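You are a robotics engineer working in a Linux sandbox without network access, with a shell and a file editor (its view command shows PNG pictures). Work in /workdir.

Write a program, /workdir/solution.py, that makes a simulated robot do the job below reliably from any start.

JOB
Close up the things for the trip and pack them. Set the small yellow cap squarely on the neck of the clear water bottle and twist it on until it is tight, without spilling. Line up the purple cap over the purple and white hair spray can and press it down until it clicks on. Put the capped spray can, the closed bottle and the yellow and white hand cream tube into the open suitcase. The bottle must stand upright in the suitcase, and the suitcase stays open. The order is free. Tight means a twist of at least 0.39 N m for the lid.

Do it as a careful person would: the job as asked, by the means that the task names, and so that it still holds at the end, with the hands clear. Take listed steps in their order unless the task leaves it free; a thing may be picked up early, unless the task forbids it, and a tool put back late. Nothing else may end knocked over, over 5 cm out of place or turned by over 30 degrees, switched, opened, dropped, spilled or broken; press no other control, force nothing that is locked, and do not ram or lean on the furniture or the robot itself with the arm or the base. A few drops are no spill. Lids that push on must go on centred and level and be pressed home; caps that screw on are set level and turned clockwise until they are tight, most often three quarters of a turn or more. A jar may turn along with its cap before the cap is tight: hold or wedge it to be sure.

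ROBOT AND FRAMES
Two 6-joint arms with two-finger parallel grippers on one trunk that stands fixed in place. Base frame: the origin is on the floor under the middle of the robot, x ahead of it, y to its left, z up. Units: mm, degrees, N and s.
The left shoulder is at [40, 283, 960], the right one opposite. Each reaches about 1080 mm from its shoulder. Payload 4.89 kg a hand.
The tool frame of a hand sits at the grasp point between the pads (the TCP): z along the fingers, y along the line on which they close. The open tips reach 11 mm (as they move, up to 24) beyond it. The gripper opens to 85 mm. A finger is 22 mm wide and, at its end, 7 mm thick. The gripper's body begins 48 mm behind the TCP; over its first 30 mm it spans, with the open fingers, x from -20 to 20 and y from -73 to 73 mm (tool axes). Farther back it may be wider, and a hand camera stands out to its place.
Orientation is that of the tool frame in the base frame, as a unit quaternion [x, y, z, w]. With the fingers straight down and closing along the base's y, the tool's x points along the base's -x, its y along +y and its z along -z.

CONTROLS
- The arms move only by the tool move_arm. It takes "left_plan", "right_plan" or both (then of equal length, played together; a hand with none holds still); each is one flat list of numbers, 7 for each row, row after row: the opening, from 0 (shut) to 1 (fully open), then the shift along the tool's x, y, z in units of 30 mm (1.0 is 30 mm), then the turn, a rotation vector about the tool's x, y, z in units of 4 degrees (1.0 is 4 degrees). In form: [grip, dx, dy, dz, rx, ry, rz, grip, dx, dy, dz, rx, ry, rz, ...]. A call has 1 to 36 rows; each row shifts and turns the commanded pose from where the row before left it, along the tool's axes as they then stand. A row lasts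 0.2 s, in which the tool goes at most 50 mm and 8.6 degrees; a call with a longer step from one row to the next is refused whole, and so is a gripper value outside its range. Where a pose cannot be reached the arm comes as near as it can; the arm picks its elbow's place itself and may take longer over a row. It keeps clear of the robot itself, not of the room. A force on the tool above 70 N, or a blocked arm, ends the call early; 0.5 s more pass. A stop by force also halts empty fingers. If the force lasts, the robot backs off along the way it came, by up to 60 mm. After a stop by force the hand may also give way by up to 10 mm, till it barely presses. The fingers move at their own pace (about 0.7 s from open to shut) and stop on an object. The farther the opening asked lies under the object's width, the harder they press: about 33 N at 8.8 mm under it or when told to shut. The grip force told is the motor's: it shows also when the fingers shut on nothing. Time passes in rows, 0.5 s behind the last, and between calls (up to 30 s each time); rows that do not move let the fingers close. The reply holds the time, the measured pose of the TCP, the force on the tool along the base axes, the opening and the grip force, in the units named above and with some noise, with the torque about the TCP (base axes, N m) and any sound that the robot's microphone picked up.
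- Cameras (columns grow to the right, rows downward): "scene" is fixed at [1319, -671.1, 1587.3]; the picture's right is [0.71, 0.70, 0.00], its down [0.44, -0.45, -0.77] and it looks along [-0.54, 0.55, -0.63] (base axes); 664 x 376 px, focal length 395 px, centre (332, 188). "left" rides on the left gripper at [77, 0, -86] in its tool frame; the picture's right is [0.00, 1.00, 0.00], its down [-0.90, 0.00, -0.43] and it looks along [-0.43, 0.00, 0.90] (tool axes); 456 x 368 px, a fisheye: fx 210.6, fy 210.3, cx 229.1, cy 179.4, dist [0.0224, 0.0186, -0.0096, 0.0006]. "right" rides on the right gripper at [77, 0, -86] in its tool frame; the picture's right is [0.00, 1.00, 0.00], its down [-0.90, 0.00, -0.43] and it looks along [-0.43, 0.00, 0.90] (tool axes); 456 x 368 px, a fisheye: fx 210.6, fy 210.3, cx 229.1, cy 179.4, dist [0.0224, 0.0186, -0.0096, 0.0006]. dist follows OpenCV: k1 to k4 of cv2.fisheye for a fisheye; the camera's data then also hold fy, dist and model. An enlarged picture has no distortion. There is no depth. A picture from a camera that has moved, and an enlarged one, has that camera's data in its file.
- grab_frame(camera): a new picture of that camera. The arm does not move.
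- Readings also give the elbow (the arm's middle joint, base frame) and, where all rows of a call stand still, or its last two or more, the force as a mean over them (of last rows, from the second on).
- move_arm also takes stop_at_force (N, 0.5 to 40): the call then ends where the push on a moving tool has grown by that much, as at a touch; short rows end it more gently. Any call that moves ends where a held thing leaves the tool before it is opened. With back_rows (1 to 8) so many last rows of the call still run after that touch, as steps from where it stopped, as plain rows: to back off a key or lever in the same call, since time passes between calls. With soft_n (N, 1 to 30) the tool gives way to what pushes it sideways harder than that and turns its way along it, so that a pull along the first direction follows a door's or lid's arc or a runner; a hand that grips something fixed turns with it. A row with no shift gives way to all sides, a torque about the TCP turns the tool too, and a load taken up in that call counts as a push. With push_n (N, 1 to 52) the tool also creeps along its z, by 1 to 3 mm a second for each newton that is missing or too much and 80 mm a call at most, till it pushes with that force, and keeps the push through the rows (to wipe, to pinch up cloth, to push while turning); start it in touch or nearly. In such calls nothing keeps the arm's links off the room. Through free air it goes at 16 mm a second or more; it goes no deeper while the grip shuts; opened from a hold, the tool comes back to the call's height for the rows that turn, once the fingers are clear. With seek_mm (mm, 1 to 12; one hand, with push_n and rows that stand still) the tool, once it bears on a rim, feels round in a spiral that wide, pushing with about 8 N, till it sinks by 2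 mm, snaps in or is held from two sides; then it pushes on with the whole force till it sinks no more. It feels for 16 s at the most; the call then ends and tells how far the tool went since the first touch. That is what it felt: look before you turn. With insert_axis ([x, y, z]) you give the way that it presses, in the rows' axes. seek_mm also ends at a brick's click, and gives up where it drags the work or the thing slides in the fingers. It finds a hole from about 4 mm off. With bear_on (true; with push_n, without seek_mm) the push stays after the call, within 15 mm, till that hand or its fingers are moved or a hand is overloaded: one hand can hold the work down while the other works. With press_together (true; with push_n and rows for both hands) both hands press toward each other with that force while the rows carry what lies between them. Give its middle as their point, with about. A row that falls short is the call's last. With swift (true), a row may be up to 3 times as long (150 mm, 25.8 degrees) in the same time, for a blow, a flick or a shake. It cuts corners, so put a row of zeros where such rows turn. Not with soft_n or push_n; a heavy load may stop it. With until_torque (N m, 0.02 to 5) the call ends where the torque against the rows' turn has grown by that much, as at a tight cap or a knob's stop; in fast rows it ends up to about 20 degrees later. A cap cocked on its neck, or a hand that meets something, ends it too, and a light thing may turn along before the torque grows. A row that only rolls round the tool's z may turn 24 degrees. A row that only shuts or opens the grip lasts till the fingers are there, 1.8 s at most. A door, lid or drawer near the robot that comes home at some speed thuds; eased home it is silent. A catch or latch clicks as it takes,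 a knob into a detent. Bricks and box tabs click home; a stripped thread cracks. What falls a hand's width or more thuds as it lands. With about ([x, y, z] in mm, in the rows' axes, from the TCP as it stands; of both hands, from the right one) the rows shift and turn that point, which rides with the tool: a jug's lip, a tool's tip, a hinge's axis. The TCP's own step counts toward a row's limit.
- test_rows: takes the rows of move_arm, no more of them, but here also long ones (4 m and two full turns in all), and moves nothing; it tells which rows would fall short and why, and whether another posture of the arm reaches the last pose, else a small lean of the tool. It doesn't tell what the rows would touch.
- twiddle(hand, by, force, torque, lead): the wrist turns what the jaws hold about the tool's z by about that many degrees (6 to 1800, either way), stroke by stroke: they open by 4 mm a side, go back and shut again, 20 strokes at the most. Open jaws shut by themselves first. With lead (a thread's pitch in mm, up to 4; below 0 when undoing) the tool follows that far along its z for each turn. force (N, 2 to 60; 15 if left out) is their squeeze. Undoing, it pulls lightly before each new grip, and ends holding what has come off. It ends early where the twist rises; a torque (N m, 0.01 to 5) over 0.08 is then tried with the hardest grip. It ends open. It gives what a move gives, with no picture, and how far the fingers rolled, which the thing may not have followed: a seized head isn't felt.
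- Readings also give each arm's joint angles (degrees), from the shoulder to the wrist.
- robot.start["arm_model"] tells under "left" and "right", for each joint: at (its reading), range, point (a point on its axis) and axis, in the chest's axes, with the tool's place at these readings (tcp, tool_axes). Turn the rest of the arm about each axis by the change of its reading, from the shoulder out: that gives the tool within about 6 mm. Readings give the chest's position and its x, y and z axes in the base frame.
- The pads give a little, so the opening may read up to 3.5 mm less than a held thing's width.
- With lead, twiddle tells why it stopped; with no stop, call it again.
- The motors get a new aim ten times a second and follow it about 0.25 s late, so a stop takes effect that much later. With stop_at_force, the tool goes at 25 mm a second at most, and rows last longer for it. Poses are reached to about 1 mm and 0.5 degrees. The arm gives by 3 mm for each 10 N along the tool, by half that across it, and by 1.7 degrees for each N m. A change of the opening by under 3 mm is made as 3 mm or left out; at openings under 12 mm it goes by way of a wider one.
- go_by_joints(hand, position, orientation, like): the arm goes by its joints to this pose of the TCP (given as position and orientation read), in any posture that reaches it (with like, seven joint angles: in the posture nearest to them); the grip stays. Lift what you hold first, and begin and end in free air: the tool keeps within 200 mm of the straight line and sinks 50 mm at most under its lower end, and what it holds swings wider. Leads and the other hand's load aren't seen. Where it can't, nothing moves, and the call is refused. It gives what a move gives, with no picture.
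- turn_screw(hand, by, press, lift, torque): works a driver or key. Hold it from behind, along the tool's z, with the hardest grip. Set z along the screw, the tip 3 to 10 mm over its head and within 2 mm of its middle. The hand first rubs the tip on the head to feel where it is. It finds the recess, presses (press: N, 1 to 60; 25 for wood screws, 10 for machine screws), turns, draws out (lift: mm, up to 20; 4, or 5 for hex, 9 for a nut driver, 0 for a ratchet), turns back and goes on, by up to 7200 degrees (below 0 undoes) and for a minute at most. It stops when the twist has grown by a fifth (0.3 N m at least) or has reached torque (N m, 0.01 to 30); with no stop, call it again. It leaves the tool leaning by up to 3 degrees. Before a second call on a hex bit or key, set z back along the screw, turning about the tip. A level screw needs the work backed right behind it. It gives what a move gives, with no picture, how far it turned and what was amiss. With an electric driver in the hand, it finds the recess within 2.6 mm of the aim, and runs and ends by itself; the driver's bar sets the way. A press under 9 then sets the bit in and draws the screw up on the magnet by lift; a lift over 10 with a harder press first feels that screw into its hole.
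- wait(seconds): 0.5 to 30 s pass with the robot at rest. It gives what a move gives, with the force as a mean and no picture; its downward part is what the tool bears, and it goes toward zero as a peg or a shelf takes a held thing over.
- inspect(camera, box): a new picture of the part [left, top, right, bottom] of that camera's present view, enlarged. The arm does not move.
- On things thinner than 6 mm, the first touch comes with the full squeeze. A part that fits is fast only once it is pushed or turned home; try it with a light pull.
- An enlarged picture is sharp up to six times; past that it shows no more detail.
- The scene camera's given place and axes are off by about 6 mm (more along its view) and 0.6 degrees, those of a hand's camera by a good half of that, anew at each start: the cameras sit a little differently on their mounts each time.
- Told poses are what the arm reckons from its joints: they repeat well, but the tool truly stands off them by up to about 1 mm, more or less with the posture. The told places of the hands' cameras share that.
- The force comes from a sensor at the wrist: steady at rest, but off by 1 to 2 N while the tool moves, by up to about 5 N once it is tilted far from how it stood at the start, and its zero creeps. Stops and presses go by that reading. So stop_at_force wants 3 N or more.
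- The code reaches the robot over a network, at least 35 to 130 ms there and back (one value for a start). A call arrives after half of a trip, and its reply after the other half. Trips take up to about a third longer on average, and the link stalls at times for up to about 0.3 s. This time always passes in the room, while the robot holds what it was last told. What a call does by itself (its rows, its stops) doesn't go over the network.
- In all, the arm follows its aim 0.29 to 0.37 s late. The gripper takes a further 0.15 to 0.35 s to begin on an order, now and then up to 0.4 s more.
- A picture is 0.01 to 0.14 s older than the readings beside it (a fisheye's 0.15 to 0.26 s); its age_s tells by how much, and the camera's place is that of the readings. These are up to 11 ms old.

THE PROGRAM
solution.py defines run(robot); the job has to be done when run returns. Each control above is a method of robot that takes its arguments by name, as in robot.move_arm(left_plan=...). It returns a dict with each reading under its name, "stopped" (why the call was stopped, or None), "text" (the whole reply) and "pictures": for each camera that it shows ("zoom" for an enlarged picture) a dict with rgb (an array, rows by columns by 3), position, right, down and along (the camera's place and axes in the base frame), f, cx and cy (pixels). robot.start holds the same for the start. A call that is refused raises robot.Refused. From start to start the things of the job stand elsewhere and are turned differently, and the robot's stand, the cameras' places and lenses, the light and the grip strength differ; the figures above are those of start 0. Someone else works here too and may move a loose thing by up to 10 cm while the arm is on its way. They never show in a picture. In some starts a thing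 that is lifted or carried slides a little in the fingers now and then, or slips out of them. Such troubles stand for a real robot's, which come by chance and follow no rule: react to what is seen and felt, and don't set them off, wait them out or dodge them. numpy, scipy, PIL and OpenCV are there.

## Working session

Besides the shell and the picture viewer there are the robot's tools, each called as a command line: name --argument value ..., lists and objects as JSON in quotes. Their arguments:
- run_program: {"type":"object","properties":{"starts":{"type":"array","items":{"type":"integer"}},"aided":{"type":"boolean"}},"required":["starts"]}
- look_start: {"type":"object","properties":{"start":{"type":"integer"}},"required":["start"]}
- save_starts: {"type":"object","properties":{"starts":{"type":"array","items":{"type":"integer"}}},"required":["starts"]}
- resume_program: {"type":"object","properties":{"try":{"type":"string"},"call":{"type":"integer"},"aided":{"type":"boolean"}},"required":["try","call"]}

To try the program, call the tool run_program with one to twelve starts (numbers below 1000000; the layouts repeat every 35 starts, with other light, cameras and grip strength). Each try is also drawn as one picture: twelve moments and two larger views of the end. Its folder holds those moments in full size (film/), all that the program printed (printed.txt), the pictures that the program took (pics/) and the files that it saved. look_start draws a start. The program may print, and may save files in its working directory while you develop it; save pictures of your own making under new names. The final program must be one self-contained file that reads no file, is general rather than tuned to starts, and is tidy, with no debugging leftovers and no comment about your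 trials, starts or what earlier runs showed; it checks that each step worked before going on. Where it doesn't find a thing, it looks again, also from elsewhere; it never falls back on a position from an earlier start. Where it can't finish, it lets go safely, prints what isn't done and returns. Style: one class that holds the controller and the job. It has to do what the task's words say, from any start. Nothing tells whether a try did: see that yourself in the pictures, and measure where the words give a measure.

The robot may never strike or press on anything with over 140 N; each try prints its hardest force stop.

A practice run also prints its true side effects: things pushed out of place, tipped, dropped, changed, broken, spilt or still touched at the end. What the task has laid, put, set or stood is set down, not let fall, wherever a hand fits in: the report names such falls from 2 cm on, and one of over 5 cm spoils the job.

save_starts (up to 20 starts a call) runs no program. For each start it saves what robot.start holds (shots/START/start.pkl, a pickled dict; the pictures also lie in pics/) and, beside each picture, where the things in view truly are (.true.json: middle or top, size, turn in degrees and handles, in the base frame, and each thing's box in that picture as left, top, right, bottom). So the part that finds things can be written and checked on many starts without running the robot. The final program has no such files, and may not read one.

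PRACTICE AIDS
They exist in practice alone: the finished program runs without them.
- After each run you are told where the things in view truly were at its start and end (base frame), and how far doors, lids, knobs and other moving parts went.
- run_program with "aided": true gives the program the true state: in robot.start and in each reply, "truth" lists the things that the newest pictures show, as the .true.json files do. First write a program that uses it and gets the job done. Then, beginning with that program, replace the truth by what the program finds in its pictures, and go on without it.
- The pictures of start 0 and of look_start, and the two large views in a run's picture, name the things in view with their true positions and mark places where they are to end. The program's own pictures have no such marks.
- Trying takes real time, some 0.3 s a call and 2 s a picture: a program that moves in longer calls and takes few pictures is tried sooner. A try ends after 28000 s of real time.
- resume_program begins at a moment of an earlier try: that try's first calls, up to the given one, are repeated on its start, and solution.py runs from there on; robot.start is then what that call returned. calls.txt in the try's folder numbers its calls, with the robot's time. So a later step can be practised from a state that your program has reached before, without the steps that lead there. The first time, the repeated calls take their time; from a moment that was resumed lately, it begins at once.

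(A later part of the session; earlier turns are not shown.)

run_program --starts '[16,6,2]'

```text
start 16: the program ran to its end; ended at 676 s after 310 calls; force stops 0; side effects: none; picture: runs/034_start16/film.png
truly, at the start (base frame, mm): water bottle middle [706.0, -143.0, 886.0], turned 47.0 degrees; hair spray can middle [591.0, 79.0, 857.0], turned 42.0 degrees; weekend case top [1000.0, -250.0, 786.0], turned 0.0 degrees; hand cream tube middle [654.0, 325.0, 850.0], turned -30.0 degrees; hair spray button middle [591.0, 79.0, 931.0], slid to -0.0 (shut 0.0, open 3.0); lid middle [640.0, -280.0, 786.0], turned 0.0 degrees; right hasp middle [794.0, -410.0, 873.0], turned to 100.0 degrees (shut 0.0, open 100.0)
truly, at the end (base frame, mm): water bottle middle [1022.0, -397.0, 892.0], turned -14.0 degrees; hair spray can middle [986.0, -210.0, 863.0], turned 42.0 degrees; weekend case top [1000.0, -250.0, 786.0], turned 0.0 degrees; hand cream tube middle [966.0, -98.0, 856.0], turned -31.0 degrees; wash bag middle [700.0, -530.0, 822.0]; right hasp middle [794.0, -410.0, 873.0], turned to 100.0 degrees (shut 0.0, open 100.0)
truly, parts that move: hair spray button slides from 0 (shut) to 3 (open) mm: -0 at the start, -0 to -0 on the way, -0 at the end; right hasp turns from 0 (shut) to 100 (open) degrees: 100 at the start, 100 to 100 on the way, 100 at the end; left hasp turns from 0 (shut) to 100 (open) degrees: 100 at the start, 100 to 100 on the way, 100 at the end; iron heat dial turns from 0 (shut) to 270 (open) degrees: 0 at the start, 0 to 0 on the way, 0 at the end; water mister trigger turns from 0 (shut) to 20 (open) degrees: -0 at the start, -0 to -0 on the way, -0 at the end; case lid turns from 0 (shut) to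 102 (open) degrees: 102 at the start, 102 to 102 on the way, 102 at the end; right table drawer slides from 0 (shut) to 340 (open) mm: -0 at the start, -0 to -0 on the way, -0 at the end; desk fan vanes turns from 0 (shut) to 180 (open) degrees: 0 at the start, 0 to 0 on the way, 0 at the end
EXP tucked cap [-208.  220.    0.] left 20.0
could not look over the table: the right arm stopped: stopped in row 7 (right hand): the held thing left the tool; the commanded pose is now the measured one
next: pack the tube
next: move the lid to a better place
could not move the lid to a better place: the lid does not rest as it seemed to
next: screw the lid on the bottle
could not screw the lid on the bottle: the bottle is not where it was
next: screw the lid on the bottle
could not screw the lid on the bottle: the bottle is not where it was
next: screw the lid on the bottle
the lid is tight with a twist of 0.56 N m
next: pack the bottle
next: move the cap to a better place
next: put the cap on the can
next: pack the can
the job is done

start 6: the program ran to its end; ended at 545 s after 248 calls; force stops 0; side effects: none; picture: runs/034_start6/film.png
truly, at the start (base frame, mm): water bottle middle [777.0, -208.0, 886.0], turned -79.0 degrees; hair spray can middle [686.0, 102.0, 857.0], turned -114.0 degrees; weekend case top [1050.0, -250.0, 786.0], turned 0.0 degrees; hand cream tube middle [630.0, 421.0, 850.0], turned -170.0 degrees; hair spray button middle [686.0, 102.0, 931.0], slid to -0.0 (shut 0.0, open 3.0); lid middle [690.0, -280.0, 786.0], turned 0.0 degrees
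truly, at the end (base frame, mm): water bottle middle [973.0, -394.0, 892.0], turned -94.0 degrees; hair spray can middle [1017.0, -236.0, 863.0], turned -63.0 degrees; hand cream tube middle [1077.0, -330.0, 856.0], turned 128.0 degrees
truly, parts that move: hair spray button slides from 0 (shut) to 3 (open) mm: -0 at the start, -0 to -0 on the way, -0 at the end; left hasp turns from 0 (shut) to 100 (open) degrees: 100 at the start, 100 to 100 on the way, 100 at the end; right hasp turns from 0 (shut) to 100 (open) degrees: 100 at the start, 100 to 100 on the way, 100 at the end; right table drawer slides from 0 (shut) to 340 (open) mm: -0 at the start, -0 to -0 on the way, -0 at the end; water mister trigger turns from 0 (shut) to 20 (open) degrees: -0 at the start, -0 to -0 on the way, -0 at the end; middle table drawer slides from 0 (shut) to 340 (open) mm: 0 at the start, 0 to 0 on the way, 0 at the end; case lid turns from 0 (shut) to 102 (open) degrees: 102 at the start, 102 to 102 on the way, 102 at the end; iron heat dial turns from 0 (shut) to 270 (open) degrees: 0 at the start, 0 to 0 on the way, 0 at the end
EXP cannot tuck cap
EXP tucked lid [-240. -120.    0.] right -20.0
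next: pack the tube
could not pack the tube: no room to take the tube
next: put the cap on the can
next: pack the can
next: pack the tube
next: move the bottle to a better place
next: move the lid to a better place
next: screw the lid on the bottle
the lid is tight with a twist of 0.57 N m
next: pack the bottle
the job is done

start 2: the program ran to its end; ended at 480 s after 219 calls; force stops 0; side effects: none; picture: runs/034_start2/film.png
truly, at the start (base frame, mm): water bottle middle [772.0, -223.0, 886.0], turned -51.0 degrees; hair spray can middle [637.0, -26.0, 857.0], turned -60.0 degrees; weekend case top [1050.0, -200.0, 786.0], turned 0.0 degrees; hand cream tube middle [665.0, 378.0, 850.0], turned -69.0 degrees; hair spray button middle [637.0, -26.0, 931.0], slid to -0.0 (shut 0.0, open 3.0)
truly, at the end (base frame, mm): water bottle middle [1033.0, -350.0, 892.0], turned -57.0 degrees; hair spray can middle [962.0, -278.0, 863.0], turned -72.0 degrees; weekend case top [1050.0, -200.0, 786.0], turned 0.0 degrees; hand cream tube middle [1037.0, -187.0, 856.0], turned -40.0 degrees
truly, parts that move: hair spray button slides from 0 (shut) to 3 (open) mm: -0 at the start, -0 to -0 on the way, -0 at the end; left hasp turns from 0 (shut) to 100 (open) degrees: 100 at the start, 100 to 100 on the way, 100 at the end; right hasp turns from 0 (shut) to 100 (open) degrees: 100 at the start, 100 to 100 on the way, 100 at the end; iron heat dial turns from 0 (shut) to 270 (open) degrees: 0 at the start, 0 to 0 on the way, 0 at the end; middle table drawer slides from 0 (shut) to 340 (open) mm: 0 at the start, 0 to 0 on the way, 0 at the end; case lid turns from 0 (shut) to 102 (open) degrees: 102 at the start, 102 to 102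 on the way, 102 at the end; right table drawer slides from 0 (shut) to 340 (open) mm: -0 at the start, -0 to -0 on the way, -0 at the end; water mister trigger turns from 0 (shut) to 20 (open) degrees: -0 at the start, -0 to -0 on the way, -0 at the end
EXP cannot tuck cap
EXP tucked lid [-216.  120.    0.] right 38.0
next: pack the tube
next: put the cap on the can
next: pack the can
next: move the lid to a better place
next: screw the lid on the bottle
the lid is tight with a twist of 0.55 N m
next: pack the bottle
the job is done
```

```bash
cd /workdir; grep -B7 "bottle is not where" runs/034_start16/log.txt | cut -c1-130 | grep -v "l n=1 " ; grep -B9 "no room" runs/034_start6/log.txt | cut -c1-130; grep -B5 "could not look" runs/034_start16/log.txt | cut -c1-150; grep "find lid" runs/034_start16/log.txt | sed -n '6,14p' | cut -c1-100
```

```text
    #124 297.2 r n=1  p=[678.6, -310.0, 804.4] F=[0.5, 0.4, 0.7] Tz=0.03 w=31.6 g=36.7 q7=21.7 
    #125 299.4 r n=7  p=[678.3, -310.1, 849.0] F=[0.3, 0.6, -0.1] Tz=0.01 w=31.6 g=36.8 q7=21.7 
    #126 307.1 r n=35  p=[678.9, -138.8, 1102.5] F=[0.8, -0.1, 0.0] Tz=0.03 w=31.6 g=36.5 q7=-158.9 
    #128 312.9 l n=18  p=[632.6, -159.4, 912.0] F=[-0.2, 0.3, 0.9] Tz=-0.07 w=84.8 g=0.0 q7=40.5 
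    #129 inspect {'camera': 'left', 'box': [172, 39, 279, 343]}
  find bottle v1 s=0.04 fit=0.24 at [ 709. -141.  888.] yaw 0 moved 3.6 
could not screw the lid on the bottle: the bottle is not where it was
--
    #150 358.1 r n=1  p=[678.2, -310.0, 804.1] F=[0.4, 0.4, 0.3] Tz=0.03 w=31.2 g=36.9 q7=-26.2 
    #151 360.2 r n=7  p=[679.0, -309.7, 849.5] F=[0.5, 0.8, -0.2] Tz=0.03 w=31.2 g=37.3 q7=-26.2 
    #152 366.8 r n=29  p=[678.5, -138.8, 1102.3] F=[0.4, 0.3, -0.3] Tz=0.02 w=31.2 g=36.8 q7=-158.9 
    #154 372.5 l n=20  p=[634.0, -159.9, 911.7] F=[-0.4, 0.3, 1.2] Tz=-0.1 w=84.8 g=0.1 q7=40.3 
    #155 inspect {'camera': 'left', 'box': [173, 39, 280, 344]}
  find bottle v1 s=0.07 fit=0.27 at [ 711. -140.  888.] yaw 0 moved 5.1 
could not screw the lid on the bottle: the bottle is not where it was
  plan right 104 50 [620. 414. 890.  52.  50.] [1014. -177.  896.   60.   50.]
    #48 139.7 r n=1  p=[489.8, -401.6, 1199.4] F=[-1.0, -0.1, 0.0] Tz=-0.03 w=85.1 g=0.1 q7=-47.4 
    #49 145.0 r n=19  p=[583.7, 365.3, 1048.6] F=[-0.2, -0.7, -0.2] Tz=0.01 w=85.1 g=0.1 q7=-4.0 
    #50 inspect {'camera': 'right', 'box': [201, 81, 266, 194]}
  find tube v1 s=0.58 fit=0.44 at [628. 418. 850.] yaw 189 moved 4.1 
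    #51 151.1 r n=5 {'stop_at_force': 15} p=[582.7, 366.4, 942.0] F=[-0.1, -0.3, -0.8] Tz=0.0 w=85.1 g=0.0 q7=-3.6 
    #52 inspect {'camera': 'right', 'box': [181, 54, 275, 267]}
  find tube v1 s=0.58 fit=0.41 at [628. 418. 850.] yaw 189 moved 0.2 
  find tube v2 s=0.58 fit=0.43 at [628. 418. 850.] yaw 189 moved 0.1 
could not pack the tube: no room to take the tube
  find lid v2 s=0.70 fit=0.65 at [ 642. -281.  786.] yaw 0 moved 0.3 
    #47 154.0 r n=8 {'stop_at_force': 15} p=[636.7, -281.5, 809.8] F=[0.5, 0.1, 0.5] Tz=-0.01 w=46.0 g=0.1 q7=1.0 
    #48 155.5 r n=1  p=[636.6, -281.5, 809.7] F=[0.6, -0.1, 0.3] Tz=0.0 w=31.6 g=36.7 q7=1.0 
    #49 157.7 r n=7  p=[636.5, -280.3, 838.1] F=[0.8, -0.2, 0.0] Tz=-0.01 w=31.2 g=36.8 q7=0.6 
    #50 159.7 r n=12  p=[706.4, -342.3, 839.0] F=[1.0, 0.1, -0.2] Tz=-0.06 w=0.0 g=26.1 q7=32.7 ['stopped in row 7 (right hand): the held thing left t
could not look over the table: the right arm stopped: stopped in row 7 (right hand): the held thing left the tool; the commanded pose is now the measu
  find lid v1 LYING s=0.64 fit=0.44 at [ 629. -282.  796.] yaw 180 moved 17.2 
  find lid v2 s=0.70 fit=0.65 at [ 642. -281.  786.] yaw 0 moved 0.3 
  find lid v6 s=0.57 fit=0.53 at [ 679. -310.  786.] yaw 0 moved 41.9 
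  find lid v12 s=0.58 fit=0.52 at [ 679. -311.  786.] yaw 0 moved 41.7 
  find lid v12 LYING s=0.45 fit=0.35 at [ 675. -305.  796.] yaw 289 moved 57.1 
  find lid v4 s=0.39 fit=0.36 at [ 676. -310.  786.] yaw 0 moved 3.6 
  find lid v4 LYING s=0.49 fit=0.44 at [ 673. -302.  796.] yaw 209 moved 20.1 
  find lid v6 LYING s=0.38 fit=0.35 at [ 669. -287.  796.] yaw 117 moved 8.8 
  find lid v1 LYING s=0.58 fit=0.36 at [ 676. -306.  796.] yaw 103 moved 20.4 
```

```bash
cd /workdir && ls && cat dev/build.sh && wc -l src/*.py
```

```text
__pycache__
dev
pics
runs
shots
solution.py
src
src_v1
src_v2
src_v3
src_v4
start0
view
cd /workdir
case $1 in
aided) cat src/a_head.py src/b_motion.py src/c_vision.py src/d_skills.py dev/log.py dev/aided.py > solution.py;;
log) cat src/a_head.py src/b_motion.py src/c_vision.py src/d_skills.py dev/log.py dev/logrun.py > solution.py;;
exp) cat src/a_head.py src/b_motion.py src/c_vision.py src/d_skills.py dev/log.py dev/logrun.py dev/exp.py > solution.py;;
final) cat src/a_head.py src/b_motion.py src/c_vision.py src/d_skills.py > solution.py;;
esac
python3 -m py_compile solution.py
  176 src/a_head.py
  398 src/b_motion.py
  555 src/c_vision.py
  571 src/d_skills.py
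 1700 total
```

```bash
cd /workdir && cat src/a_head.py src/b_motion.py
```

```text
"""Close the water bottle and the spray can, then pack them and the hand cream into the suitcase.

Lengths are in mm, angles in degrees, all in the base frame.  The jaws always close along a level
line, so a pose of a hand is five numbers: x, y, z, heading and tilt.  With tilt 0 the fingers point
straight down; a positive tilt swings their tips toward the heading.
"""
from collections import Counter
from functools import partial
from itertools import islice, product
from types import SimpleNamespace as Record

import cv2
import numpy as np
from scipy.sparse.csgraph import dijkstra
from scipy.spatial import KDTree
from scipy.spatial.transform import Rotation

SIDE = {"left": -1, "right": 1}
UP = np.array([0.0, 0.0, 1.0])
ALL_ROUND = np.arange(-180.0, 180.0, 12.0)   # the headings that are tried
TABLE = 780.0          # height of the table's top
STAND_FRONT = 200.0    # hands and wrists stay ahead of the robot's own stand
MAST_RADIUS = 25.0     # the mast in the middle of that stand
WRIST_SWING = (8, 146)  # range of the wrist's middle joint that keeps the hand off its own arm
MARGIN = 10.0          # least gap between an arm and anything it is not meant to touch
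OPEN = 85.0            # widest opening of the jaws
BACK_OFF = 80.0        # length of the straight way in to a grasp, and out of it
SAG = 20.0             # room kept under a carried thing
MOVED = 25.0           # a thing found further than this from its place has been moved
FAINT, PLAIN = 0.14, 0.22  # scores from which a thing counts as seen, and as seen beyond doubt
PATIENCE = 6           # a step is given up after so many failures; a collision counts as half of them
TIGHT = 0.44           # least twist that is taken for tight (N m); the job asks for 0.39

# The suitcase in its own frame: x from the hasps to the hinge, y along the hinge, z above the table.
CASE = Record(inner=np.array([159.0, 244.0]), outer=np.array([165.0, 250.0]), floor=6.0, rim=125.0,
              hinge=168.0, lid_length=333.0, lid_depth=42.0, lid_angle=102.0, strap=165.0)

COVERS = {"bottle": "lid", "can": "cap"}   # the small yellow cap is called the lid throughout
BERTHS = {"bottle": -150.0, "can": 0.0, "tube": 150.0}   # preferred place in it, left of its middle

# Each thing as a stack of cylinders (from, to, radius) along its axis, measured from its foot.
# They are sought in this order, the most telling first.
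SHAPES = {
    "cap": [(0, 43, 24)],
    "tube": [(0, 70, 21), (70, 140, 27)],
    "bottle": [(0, 140, 32), (140, 165, 28), (165, 190, 21), (190, 217, 16)],
    "can": [(0, 123, 24), (123, 166, 24)],
    "lid": [(0, 13, 16)],
}
# What else stands about, as rounded rods: colours, the ends (along, up) and the radius.
FIXTURES = {
    "iron": [("teal", (-105, 30), (-40, 38), 28), ("teal", (-20, 36), (90, 36), 50),
             ("white", (-55, 132), (105, 132), 21), ("white", (-72, 70), (-60, 125), 20)],
    "wash bag": [("pink", (-62, 48), (62, 48), 50)],
    "mister": [("white", (0, 30), (0, 110), 30), ("yellow", (0, 170), (-20, 180), 18),
               ("white", (-30, 208), (30, 208), 16)],
}
LID_ON_THREAD = 206.5  # height of the lid's lower edge on the bottle where the thread begins
NECK_TOP = 213.0
CAP_SEATED = 122.5     # height of the cap's lower edge on the can once it is home
BUTTON_TOP = 158.0

# Ways to take a thing: height of the pinch on its axis, how far the pinch lies beyond the TCP,
# its width there, and the tilts of the hand while the thing is upright.  The best come first.
GRASPS = {
    "lid": [(7.5, 17, 32, (0,)), (12, 17, 32, (25, -25))],
    "cap": [(30, 13, 48, (0,)), (30, 11, 48, (30, -30, 45))],
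    "closed bottle": [(208, 9, 32, (50, 40, 60, -50, 25, 0))],
    "bottle": [(92, 5, 64, (62, 72, 55))],
    "closed can": [(108, 10, 48, (55, 62)), (143, 10, 48, (50, 40, 60, -50, 25, 0))],
    "can": [(98, 10, 48, (55, 65, -55))],
    "tube": [(104, 10, 57, (50, 40, 60, -50, 25, 0))],
}
# The same for things that lie on their side and are stood up again.
LYING_GRASPS = {
    "lid": [(15, 15, 32, (45, -45, -52, 38))],
    "cap": [(26, 12, 48, (45, -45, -55, 35))],
    "bottle": [(92, 5, 64, (62, -62, 72))],
    "can": [(85, 8, 48, (60, -60, 70))],
    "tube": [(38, 12, 41, (62, -62, 50, -50))],
}
# A cap that lies upside down is first laid on its side.
UPTURNED_GRASPS = {
    "lid": [(-2, 15, 32, (135, -135))],
    "cap": [(17, 12, 48, (135, -135))],
}
# Where none of these fits, a thing is first moved just as it rests, with the jaws barely open and at any tilt.
CRAMPED_GRASPS = {
    "lid": [(15, 15, 32)],
    "cap": [(26, 12, 48)],
    "bottle": [(92, 5, 64), (120, 5, 64), (60, 5, 64)],
    "can": [(85, 8, 48), (112, 8, 48), (45, 8, 48)],
    "tube": [(38, 12, 41), (14, 12, 39), (75, 12, 49)],
}
CRAMPED_TILTS = np.array([0, 20, -20, 38, -38, 52, -52, -66])

# Colours as a hue with its tolerance and a range of saturation, in the plane of log R/G and log B/G.
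COLOURS = {
    "yellow": (-82, 17, 0.42, 9), "purple": (66, 22, 0.33, 9), "violet": (62, 24, 0.24, 1.3),
    "plum": (55, 33, 0.17, 1.2), "mauve": (47, 26, 0.09, 0.3), "pink": (31, 13, 0.25, 0.6),
    "green": (-145, 35, 0.2, 9), "teal": (163, 25, 0.17, 9), "brown": (-33, 17, 0.36, 1.2),
    "wood": (-58, 20, 0.13, 0.5), "white": (0, 360, -1, 0.13), "pale": (0, 360, -1, 0.17),
}
WOOD = (0.11, -0.18)   # the table's place in that plane; the cameras' colours are balanced by it
# What the things look like, part by part: colours, weight, the share of the part that must have
# these colours, and its cross-sections from the lowest up, each as (height, half width, half thickness).
# A part without weight serves only to tell the thing from others.
LABEL = (60, 31.4, 31.4), (115, 31.4, 31.4)
CAN_BODY = (3, 23.4, 23.4), (116, 23.4, 23.4)
CAP_BODY = (0, 24, 24), (38, 22.5, 22.5)
LOOKS = {
    "lid": [("yellow", 1, 0.3, (0, 16, 16), (10.5, 15.3, 15.3))],
    "cap": [("purple plum", 1, 0.4, *CAP_BODY), ("purple", 0, 0.4, *CAP_BODY)],
    "bottle": [("white green", 3, 0.5, *LABEL), ("yellow", 1, 0.1, (197.5, 16, 16), (202, 16, 16))],
    "closed bottle": [("white green", 2, 0.5, *LABEL), ("yellow", 2, 0.3, (197.5, 16, 16), (216, 15.5, 15.5))],
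    "can": [("plum pale", 3, 0.5, *CAN_BODY), ("violet", 0, 0.08, *CAN_BODY),
            ("white", 1, 0.4, (141, 12, 12), (158, 10.2, 10.2))],
    "closed can": [("plum pale", 2, 0.5, *CAN_BODY), ("purple", 3, 0.4, (122, 24, 24), (163, 22.5, 22.5))],
    "tube": [("yellow", 1, 0.35, (0, 19, 19), (24, 19.5, 19.5)),
             ("yellow white", 2, 0.5, (0, 19, 19), (24, 20, 20), (55, 22, 18), (90, 26, 11), (120, 29, 3), (139, 30, 1)),
             ("white", 1, 0.55, (65, 23, 16), (90, 26, 11), (120, 29, 3))],
    "top of bottle": [("yellow", 1, 0, (200.5, 16, 16), (202, 16, 16))],
    "top of can": [("white", 2, 0, (138, 16, 16), (139, 16, 16)),
                   ("white", 1, 0.1, (141, 10.2, 10.2), (158, 10.2, 10.2))],
}


def wrap(angle):
    return (angle + 180.0) % 360.0 - 180.0


def unit(vector):
    return vector / (np.linalg.norm(vector, axis=-1, keepdims=True) + 1e-9)


def level(heading):
    """Level unit vectors at these headings."""
    angle = np.radians(heading)
    return np.stack([np.cos(angle), np.sin(angle), np.zeros_like(angle)], -1)


def bearing(vector):
    return np.degrees(np.arctan2(vector[..., 1], vector[..., 0]))


def tool_axes(poses):
    """The tool's x, y and z axes at these poses."""
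    ahead, tilt = level(poses[..., 3]), np.radians(poses[..., 4:5])
    return (-np.cos(tilt) * ahead - np.sin(tilt) * UP, level(poses[..., 3] + 90.0),
            np.sin(tilt) * ahead - np.cos(tilt) * UP)


def shifted(poses, offset):
    moved = np.array(poses, float)
    moved[..., :3] += offset
    return moved


def backed_off(poses, distance=BACK_OFF):
    return shifted(poses, -distance * tool_axes(poses)[2])


def grid(*ranges):
    return np.stack(np.meshgrid(*ranges, indexing="ij"), -1).reshape(-1, len(ranges))


def ramp(values, width):
    """A soft step from 0 to 1 round zero."""
    return np.clip(0.5 + values / width, 0, 1)


def tip_reach(width):
    """How far the finger tips reach beyond the TCP at this opening."""
    return np.interp(width, [0, 32, 48, 60, 85], [23.5, 23.2, 21.0, 18.7, 10.5])


class Packer:
    """Controller and job.  A step that goes wrong raises RuntimeError; the job then looks again."""

    def __init__(self, robot):
        self.robot = robot
        self.reading = robot.start
        self.random = np.random.default_rng(0)
        self.links = {hand: self.measure_links(hand) for hand in SIDE}
        self.cameras = {hand: self.measure_camera(hand) for hand in SIDE}
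        self.pose = {hand: self.measured_pose(hand) for hand in SIDE}
        self.opening = {hand: OPEN for hand in SIDE}
        self.load = {hand: None for hand in SIDE}
        self.things = {}
        self.case = None
        self.fixtures = set()
        self.rods = []
        self.bare_table = np.zeros((0, 3))
        self.covered = set()    # the bottle or the can, once its cap sits on it
        self.closed = set()     # and once that cap is tight or has clicked
        self.stowed = set()     # seen safe in the suitcase
        self.dropped = set()    # slipped out of the jaws, and not set down since
        self.calibrated = set()
        self.alarms = []
        self.failures = Counter()
        self.margin = MARGIN
        self.berths = {}

    # ------------------------------------------------------------------ the arms and the room

    def measure_links(self, hand):
        model = self.robot.start["arm_model"][hand]
        points, axes = np.array(model["point"]), np.array(model["axis"])

        def apart(first, second):
            return np.linalg.norm(np.cross(points[second] - points[first], axes[second]))

        limits = np.delete(model["range"], 2, axis=0)
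        limits[4] = WRIST_SWING
        return Record(base=points[0] + self.robot.start["chest position"], upper=apart(1, 3),
                      fore=apart(3, 4), wrist=apart(5, 6), offset=abs((points[5] - points[0]) @ axes[1]),
                      tool=abs((model["tcp"] - points[5]) @ axes[6]), limits=limits)

    def measured(self, hand):
        return (np.array(self.reading[hand + "_position"], float),
                Rotation.from_quat(self.reading[hand + "_orientation"]))

    def measured_pose(self, hand):
        position, rotation = self.measured(hand)
        _, y, z = rotation.as_matrix().T
        heading = self.unwound(hand, position, bearing(y) - 90.0)
        return np.array([*position, heading, np.degrees(np.arctan2(z @ level(heading), -z[2]))])

    def facing(self, hand, positions):
        """Heading of the arm's own plane when its wrist is over these places."""
        links = self.links[hand]
        way = positions[..., :3] - links.base
        radius = np.maximum(np.hypot(way[..., 0], way[..., 1]), links.offset)
        return bearing(way) - SIDE[hand] * np.degrees(np.arcsin(links.offset / radius))

    def unwound(self, hand, positions, headings):
        """The same headings, written so that the wrist need not pass its stop between them."""
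        facing = self.facing(hand, positions)
        return facing + wrap(headings - facing)

    def hand_balls(self, width):
        """Balls (x, y, z, radius) that fill the hand, in the tool frame; the first four are the pads."""
        half, tip = width / 2, tip_reach(width)
        finger = [(half + 3, tip - 11, 11), (half + 6, tip - 30, 12), (half + 12, tip - 50, 16),
                  (0.8 * half + 20, tip - 72, 20), (0.8 * half + 18, tip - 92, 20), (20, -70, 22)]
        balls = [(0, side * y, z, radius) for y, z, radius in finger for side in (-1, 1)]
        balls += [(0, 0, z, 42) for z in (-112, -145, -178, -210, -242, -266)]
        return np.array(balls + [(80, 0, -95, 21), (55, 0, -112, 18), (-48, 0, -106, 23)], float)

    def posture(self, hand, poses, width):
        """Inverse kinematics: joint angles, room left to the limits, and balls that fill hand and arm."""
        links, side = self.links[hand], SIDE[hand]
        x, y, z = tool_axes(poses)
        wrist = poses[:, :3] - links.tool * z
        facing = self.facing(hand, wrist)
        ahead, inward = level(facing), side * level(facing + 90.0)
        stub = unit(np.cross(z, side * inward))
        way = wrist - links.wrist * stub - links.base
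        out, high = (way * ahead).sum(-1), way[:, 2]
        reach = np.hypot(out, high)
        elbow = np.arccos(np.clip((reach ** 2 - links.upper ** 2 - links.fore ** 2)
                                  / (2 * links.upper * links.fore), -1, 1))
        shoulder = np.arctan2(out, high) - np.arctan2(links.fore * np.sin(elbow),
                                                      links.upper + links.fore * np.cos(elbow))
        pitch = shoulder + elbow + np.arctan2(stub[:, 2], (stub * ahead).sum(-1))
        swing = np.arccos((z * inward).sum(-1))
        roll = side * np.arctan2((np.cross(x, stub) * z).sum(-1), -(stub * x).sum(-1))
        joints = np.column_stack([side * facing, np.degrees([shoulder, elbow, pitch, swing, roll]).T])
        room = np.minimum(joints - links.limits[:, 0], links.limits[:, 1] - joints).min(1) * 2
        room = np.minimum(room, links.upper + links.fore + 3 - reach)

        knee = links.base + links.upper * (np.sin(shoulder)[:, None] * ahead + np.cos(shoulder)[:, None] * UP)
        end = links.base + out[:, None] * ahead + high[:, None] * UP
        arm = [(end + links.offset * inward + k * stub, 46) for k in (-20, 20, 55)]
        arm += [(end + k * inward, 47) for k in (-20, 25, 75)]
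        arm += [(knee + k * (end - knee), 46) for k in np.linspace(0.14, 0.86, 6)]
        arm += [(knee + k * inward, 62) for k in (0, 75, 150)]
        arm += [(links.base + k * (knee - links.base) + 138 * inward, 58) for k in np.linspace(0, 0.85, 6)]
        balls = self.hand_balls(width)
        centres = np.concatenate([self.carried(poses, balls), np.stack([c for c, _ in arm], 1)], 1)
        return joints, room, centres, np.r_[balls[:, 3], [radius for _, radius in arm]]

    def carried(self, poses, points):
        """Where points of the tool frame are at these poses."""
        return poses[:, None, :3] + points[:, :3] @ np.stack(tool_axes(poses), 1)

    def case_axes(self):
        return np.array([level(self.case.yaw), level(self.case.yaw + 90.0), UP])

    def lid_axes(self):
        """Outward, along the hinge and up the suitcase's lid, in the suitcase's frame."""
        return Rotation.from_euler("y", CASE.lid_angle - 90.0, degrees=True).as_matrix().T

    def to_case(self, points):
        return (points - self.case.centre) @ self.case_axes().T

    def over_case(self, points, spare=0.0):
        return (np.abs(self.to_case(points)[..., :2]) < CASE.inner + spare).all(-1)

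    def length(self, thing):
        return SHAPES[thing.name][-1][1]

    def radius(self, thing):
        return max(radius for _, _, radius in SHAPES[thing.name])

    def middle(self, thing):
        return thing.foot + thing.axis * self.length(thing) / 2

    def upright(self, thing):
        return thing.axis[2] > 0.9

    def lying(self, thing):
        return abs(thing.axis[2]) < 0.9

    def upturned(self, thing):
        return thing.axis[2] < -0.9

    def turn_ends(self, thing):
        """Note that the thing's foot is where its top was taken to be."""
        thing.foot, thing.axis = thing.foot + self.length(thing) * thing.axis, -thing.axis

    def balls(self, name, foot, axis):
        """Balls (x, y, z, radius) that fill a thing."""
        return np.array([(*(foot + height * axis), 1.1 * radius) for low, high, radius in SHAPES[name]
                         for height in np.arange(low + min(radius, high - low) / 2, high, 0.8 * radius)])

    def gap_to_case(self, points):
        def box(local, centre, half):
            over = np.abs(local - centre) - half
            return np.linalg.norm(np.maximum(over, 0), axis=-1) + np.minimum(over.max(-1), 0)

        local = self.to_case(points)
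        (deep, wide), rim = CASE.outer, CASE.rim / 2
        lid = np.array([CASE.lid_depth / 2, 0, CASE.lid_length / 2])
        mirrored = np.abs(local)
        return np.min([box(mirrored, (deep - 3, 0, rim), (4, wide, rim)),
                       box(mirrored, (0, wide - 3, rim), (deep, 4, rim)),
                       box(local, (-deep - 28, 160, 95), (30, 20, 14)),
                       box(local, (-deep - 28, -160, 95), (30, 20, 14)),
                       box(local, (-deep - 22, 0, 60), (24, 72, 14)),
                       box((local - (CASE.hinge, 0, CASE.rim)) @ self.lid_axes().T, lid, lid + (5, wide, 12))], 0)

    def gap_to_thing(self, points, thing):
        way = points - thing.foot
        along = way @ thing.axis
        aside = np.linalg.norm(way - along[..., None] * thing.axis, axis=-1)
        return np.min([np.hypot(np.maximum(aside - radius, 0),
                                np.maximum(np.maximum(low - along, along - high), 0))
                       for low, high, radius in SHAPES[thing.name]], 0)

    def obstacles(self, *but):
        held = [load.name for load in self.load.values() if load]
        return [thing for name, thing in self.things.items() if name not in held and name not in but]

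    def gap_to_room(self, points, *but):
        gaps = [self.gap_to_thing(points, thing) for thing in self.obstacles(*but)]
        for start, end, radius in self.rods:
            share = np.clip((points - start) @ (end - start) / np.sum((end - start) ** 2), 0, 1)
            gaps.append(np.linalg.norm(points - start - share[..., None] * (end - start), axis=-1) - radius)
        if self.case:
            gaps.append(self.gap_to_case(points))
        return np.min(gaps, 0) if gaps else np.full(points.shape[:-1], np.inf)

    def clearance(self, hand, poses, width, load=None, target=None, other=None):
        """Least gap at each pose, to the room, the robot itself and the limits of the joints.

        The pads may touch the thing named by target; other is the other hand's (pose, opening).
        """
        poses = np.atleast_2d(poses)
        _, room, centres, radii = self.posture(hand, poses, width)
        in_hand = len(self.hand_balls(width))
        over_table = centres[..., 2] - TABLE - radii
        gaps = [room, over_table[:, 4:].min(1), over_table[:, :4].min(1) + 40,
                centres[:, :in_hand + 6, 0].min(1) - STAND_FRONT,
                (np.hypot(centres[..., 0], centres[..., 1]) - radii).min(1) - MAST_RADIUS]
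        own = np.linalg.norm(centres[:, :in_hand, None] - centres[:, None, in_hand + 6:], axis=-1)
        gaps.append((own - radii[:in_hand, None] - radii[in_hand + 6:]).min((1, 2)))
        if target in self.things and not load:
            gaps.append((self.gap_to_thing(centres[:, 4:in_hand], self.things[target])
                         - radii[4:in_hand]).min(1) * 3 + MARGIN + 3)
        if load:
            centres = np.concatenate([centres, self.carried(poses, load.balls)], 1)
            radii = np.r_[radii, load.balls[:, 3]]
        gaps.append((self.gap_to_room(centres, target, load and load.name) - radii).min(1))
        mate = self.mate(hand)
        pose, opening = other or (self.pose[mate], self.gape(mate))
        _, _, theirs, their_radii = self.posture(mate, pose[None], opening)
        squares = (centres ** 2).sum(-1)[..., None] + (theirs[0] ** 2).sum(-1) - 2 * centres @ theirs[0].T
        gaps.append((np.sqrt(np.maximum(squares, 0)) - radii[:, None] - their_radii).min((1, 2)) - MARGIN)
        return np.min(gaps, 0)

    def gape(self, hand):
        """How far the jaws stand apart."""
        return self.load[hand].grasp.width if self.load[hand] else self.opening[hand]

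    def mate(self, hand):
        return "left" if hand == "right" else "right"

    # ------------------------------------------------------------------ moving

    def between(self, start, goal):
        change = goal - start
        count = 2 + int(max(np.linalg.norm(change[:3]) / 15, np.abs(change[3:]).max() / 6))
        return np.linspace(start, goal, count)

    def route(self, hand, start, goal, width, load=None, via=()):
        """Corner poses of a free way from start to goal, or None."""
        if self.clearance(hand, goal, width, load)[0] < 0:
            return None
        nodes = [start, goal, *via]
        for end in (start, goal):
            toward_base = unit((self.links[hand].base - end[:3]) * (1, 1, 0))
            for rise in (40, 90, 140, 200, 270, 350):
                nodes += [shifted(end, rise * UP + back * toward_base) for back in (0, 70, 180)]
        for share in self.random.uniform(0, 1, 70):
            node = shifted(start + share * (goal - start), self.random.uniform((-220, -220, 0), (90, 220, 260)))
            node[3] += self.random.uniform(-30, 30)
            nodes.append(node)
        way = self.best_way(hand, np.array(nodes), width, load, 150)
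        trail = self.explore(hand, start, goal, width, load) if way is None else None
        return way if trail is None else self.best_way(hand, np.r_[[start, goal], trail], width, load, 600)

    def explore(self, hand, start, goal, width, load):
        """Poses along some free way, however winding, from two random trees that grow together; or None."""
        weights = np.array([1, 1, 1, 3, 3])
        low, high = np.minimum(start, goal) - (300, 350, 0, 70, 50), np.maximum(start, goal) + (100, 350, 450, 70, 25)
        trees = [Record(poses=end[None], trails=[[]]) for end in (start, goal)]
        for _ in range(100):
            tree, other = trees = trees[::-1]
            aims = np.r_[self.random.uniform(low, high, (30, 5)), other.poses[-10:]]
            distances, nearest = KDTree(tree.poses * weights).query(aims * weights)
            steps = (aims - tree.poses[nearest]) * (50 / np.maximum(distances, 50))[:, None]
            poses = np.linspace(tree.poses[nearest], tree.poses[nearest] + steps, 4)
            gaps = self.clearance(hand, poses.reshape(-1, 5), width, load).reshape(4, -1)
            for index in np.flatnonzero(gaps.min(0) >= np.minimum(gaps[0], self.margin + 2)):
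                tree.poses = np.r_[tree.poses, poses[-1:, index]]
                tree.trails.append(tree.trails[nearest[index]] + [poses[-1, index]])
                if index >= 30 and distances[index] <= 50:
                    return np.array(tree.trails[-1] + other.trails[index - len(aims)])
        return None

    def best_way(self, hand, nodes, width, load, tries):
        """The best free way from the first of these poses to the second by the others.  Empty hands keep high."""
        gaps = self.clearance(hand, nodes, width, load)
        usable = np.r_[True, True, gaps[2:] >= self.margin - 2]
        nodes, gaps = nodes[usable], gaps[usable]

        change = nodes[:, None] - nodes
        across = np.hypot(change[..., 0], change[..., 1]) + 1.5 * np.abs(change[..., 3:]).sum(-1)
        low = np.clip((TABLE + 270 - np.minimum(nodes[:, None, 2], nodes[:, 2])) / 50, 0, 3)
        cost = np.hypot(across * (1 + (0 if load else low)), change[..., 2]) + 25
        tight = np.maximum(30 - gaps, 0)
        cost += 6.0 * (tight[:, None] + tight)
        checked, found = set(), None
        for _ in range(tries):
            lengths, following = dijkstra(cost, indices=1, return_predecessors=True)
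            if not np.isfinite(lengths[0]):
                break
            path = [0]
            while path[-1] != 1:
                path.append(following[path[-1]])
            for a, b in zip(path, path[1:]):
                if (a, b) not in checked:
                    checked |= {(a, b), (b, a)}
                    poses = self.between(nodes[a], nodes[b])
                    along = self.clearance(hand, poses, width, load)
                    jump = np.abs(np.diff(self.posture(hand, poses, width)[0], axis=0)).max()
                    free = along.min() >= min(self.margin, gaps[a] - 2, gaps[b] - 2) and jump < 40
                    cost[a, b] = cost[b, a] = cost[a, b] + (3 * np.maximum(30 - along, 0).sum() if free else np.inf)
            length = cost[path[:-1], path[1:]].sum()
            if length < (found[0] if found else np.inf):
                found = length, nodes[path[1:]]
            if found and found[0] < 1.15 * lengths[0]:
                break
        return found[1] if found else None

    def send(self, hand, rows, **options):
        """Play rows of (shift in mm, turn in degrees); tells why the arm stopped early, if it did."""
        heard = ""
        for first in range(0, len(rows), 36):
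            plan = [float(value) for row in rows[first:first + 36]
                    for value in (self.opening[hand] / OPEN, *np.divide(row, (30, 30, 30, 4, 4, 4)))]
            self.reading = self.robot.move_arm(**{hand + "_plan": plan}, **options)
            heard += self.reading["text"]
            if self.reading["stopped"]:
                break
        for moved in (SIDE if self.reading["stopped"] else [hand]):
            self.pose[moved] = self.measured_pose(moved)
        return Record(stopped=self.reading["stopped"], text=heard)

    def rows_through(self, hand, poses):
        position, rotation = self.measured(hand)
        rows = []
        for pose in poses:
            following = Rotation.from_matrix(np.column_stack(tool_axes(pose)))
            rows.append([*rotation.inv().apply(pose[:3] - position),
                         *(rotation.inv() * following).as_rotvec(degrees=True)])
            position, rotation = pose[:3], following
        return rows

    def move(self, hand, corners, pace=None, **options):
        """Go through these poses in straight lines, easing in and out of each; pace is in mm a row."""
        pace = pace or (26 if self.load[hand] else 44)
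        poses, start = [], self.pose[hand]
        for goal in np.atleast_2d(corners):
            change = goal - start
            rolling = abs(start[4]) + abs(goal[4]) < 1 and np.linalg.norm(change[:3]) < 2
            rows = max(np.linalg.norm(change[:3]) / pace, np.hypot(*change[3:]) / (18 if rolling else 7))
            easing = 4 if self.load[hand] else 2
            count = int(np.ceil(rows + min(easing - 1, rows)))
            steps = np.minimum(np.minimum(np.arange(count) + 1, count - np.arange(count)), easing)
            if rolling and abs(change[3]) > 8:
                start, change = np.r_[goal[:3], start[3], goal[4]], change * (0, 0, 0, 1, 0)
                poses.append(start)
            poses += list(start + np.cumsum(steps)[:, None] / steps.sum() * change)
            start = goal
        stopped = self.send(hand, self.rows_through(hand, poses), **options).stopped
        if stopped:
            raise RuntimeError(f"the {hand} arm stopped: {stopped}")
        if np.abs(self.pose[hand] - start).max() > 3.5:
            self.send(hand, self.rows_through(hand, np.linspace(self.pose[hand], start, 4)[1:]), stop_at_force=15)
        if np.abs(self.pose[hand] - start).max() > 4:
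            raise RuntimeError(f"the {hand} arm fell short")
        self.pose[hand] = np.array(start)

    def find_way(self, hand, goal, via=(), attempts=6):
        """Corner poses of a free way from where the hand is, or None."""
        start, width = self.pose[hand], self.gape(hand)
        ways = (self.route(hand, start, goal, width, self.load[hand], via) for _ in range(attempts))
        return next((way for way in ways if way is not None), None)

    def travel(self, hand, goal, via=()):
        way = self.find_way(hand, goal, via)
        if way is None:
            raise RuntimeError(f"no free way for the {hand} arm")
        self.move(hand, way)

    def settle(self, hand, goal):
        """Come to a pose within a fraction of a millimetre."""
        self.move(hand, goal, pace=15)
        for _ in range(3):
            if np.linalg.norm(self.measured(hand)[0] - goal[:3]) < 0.45:
                break
            self.move(hand, goal)

    def lower(self, hand, distance, force=4.0, pace=2.0):
        """Go straight down until something bears; tells whether something did."""
        count = int(np.ceil(distance / pace))
        step = self.measured(hand)[1].inv().apply(-UP * distance / count)
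        result = self.send(hand, [[*step, 0, 0, 0]] * count, stop_at_force=force)
        if result.stopped and "as much as was asked" not in result.stopped:
            raise RuntimeError(f"the {hand} arm stopped: {result.stopped}")
        return result

    def set_jaws(self, hand, width):
        """Ask for an opening; tells the opening reached."""
        pose = self.pose[hand]
        self.opening[hand] = float(np.clip(width, 0, OPEN))
        self.send(hand, [[0] * 6])
        self.pose[hand] = pose
        return self.reading[hand + "_gripper_width"]

    def rest_pose(self, hand):
        return np.array([490.0, -SIDE[hand] * 400.0, TABLE + 420, SIDE[hand] * 22.0, 28.0])

    def lookout(self, hand):
        return np.array([590.0, -SIDE[hand] * 170.0, TABLE + 550, 0.0, 22.0])

    def go_to(self, hand, goal):
        if np.abs(self.pose[hand] - goal).max() > 5:
            self.travel(hand, goal)

    def rest(self, hand):
        self.go_to(hand, self.rest_pose(hand))
```

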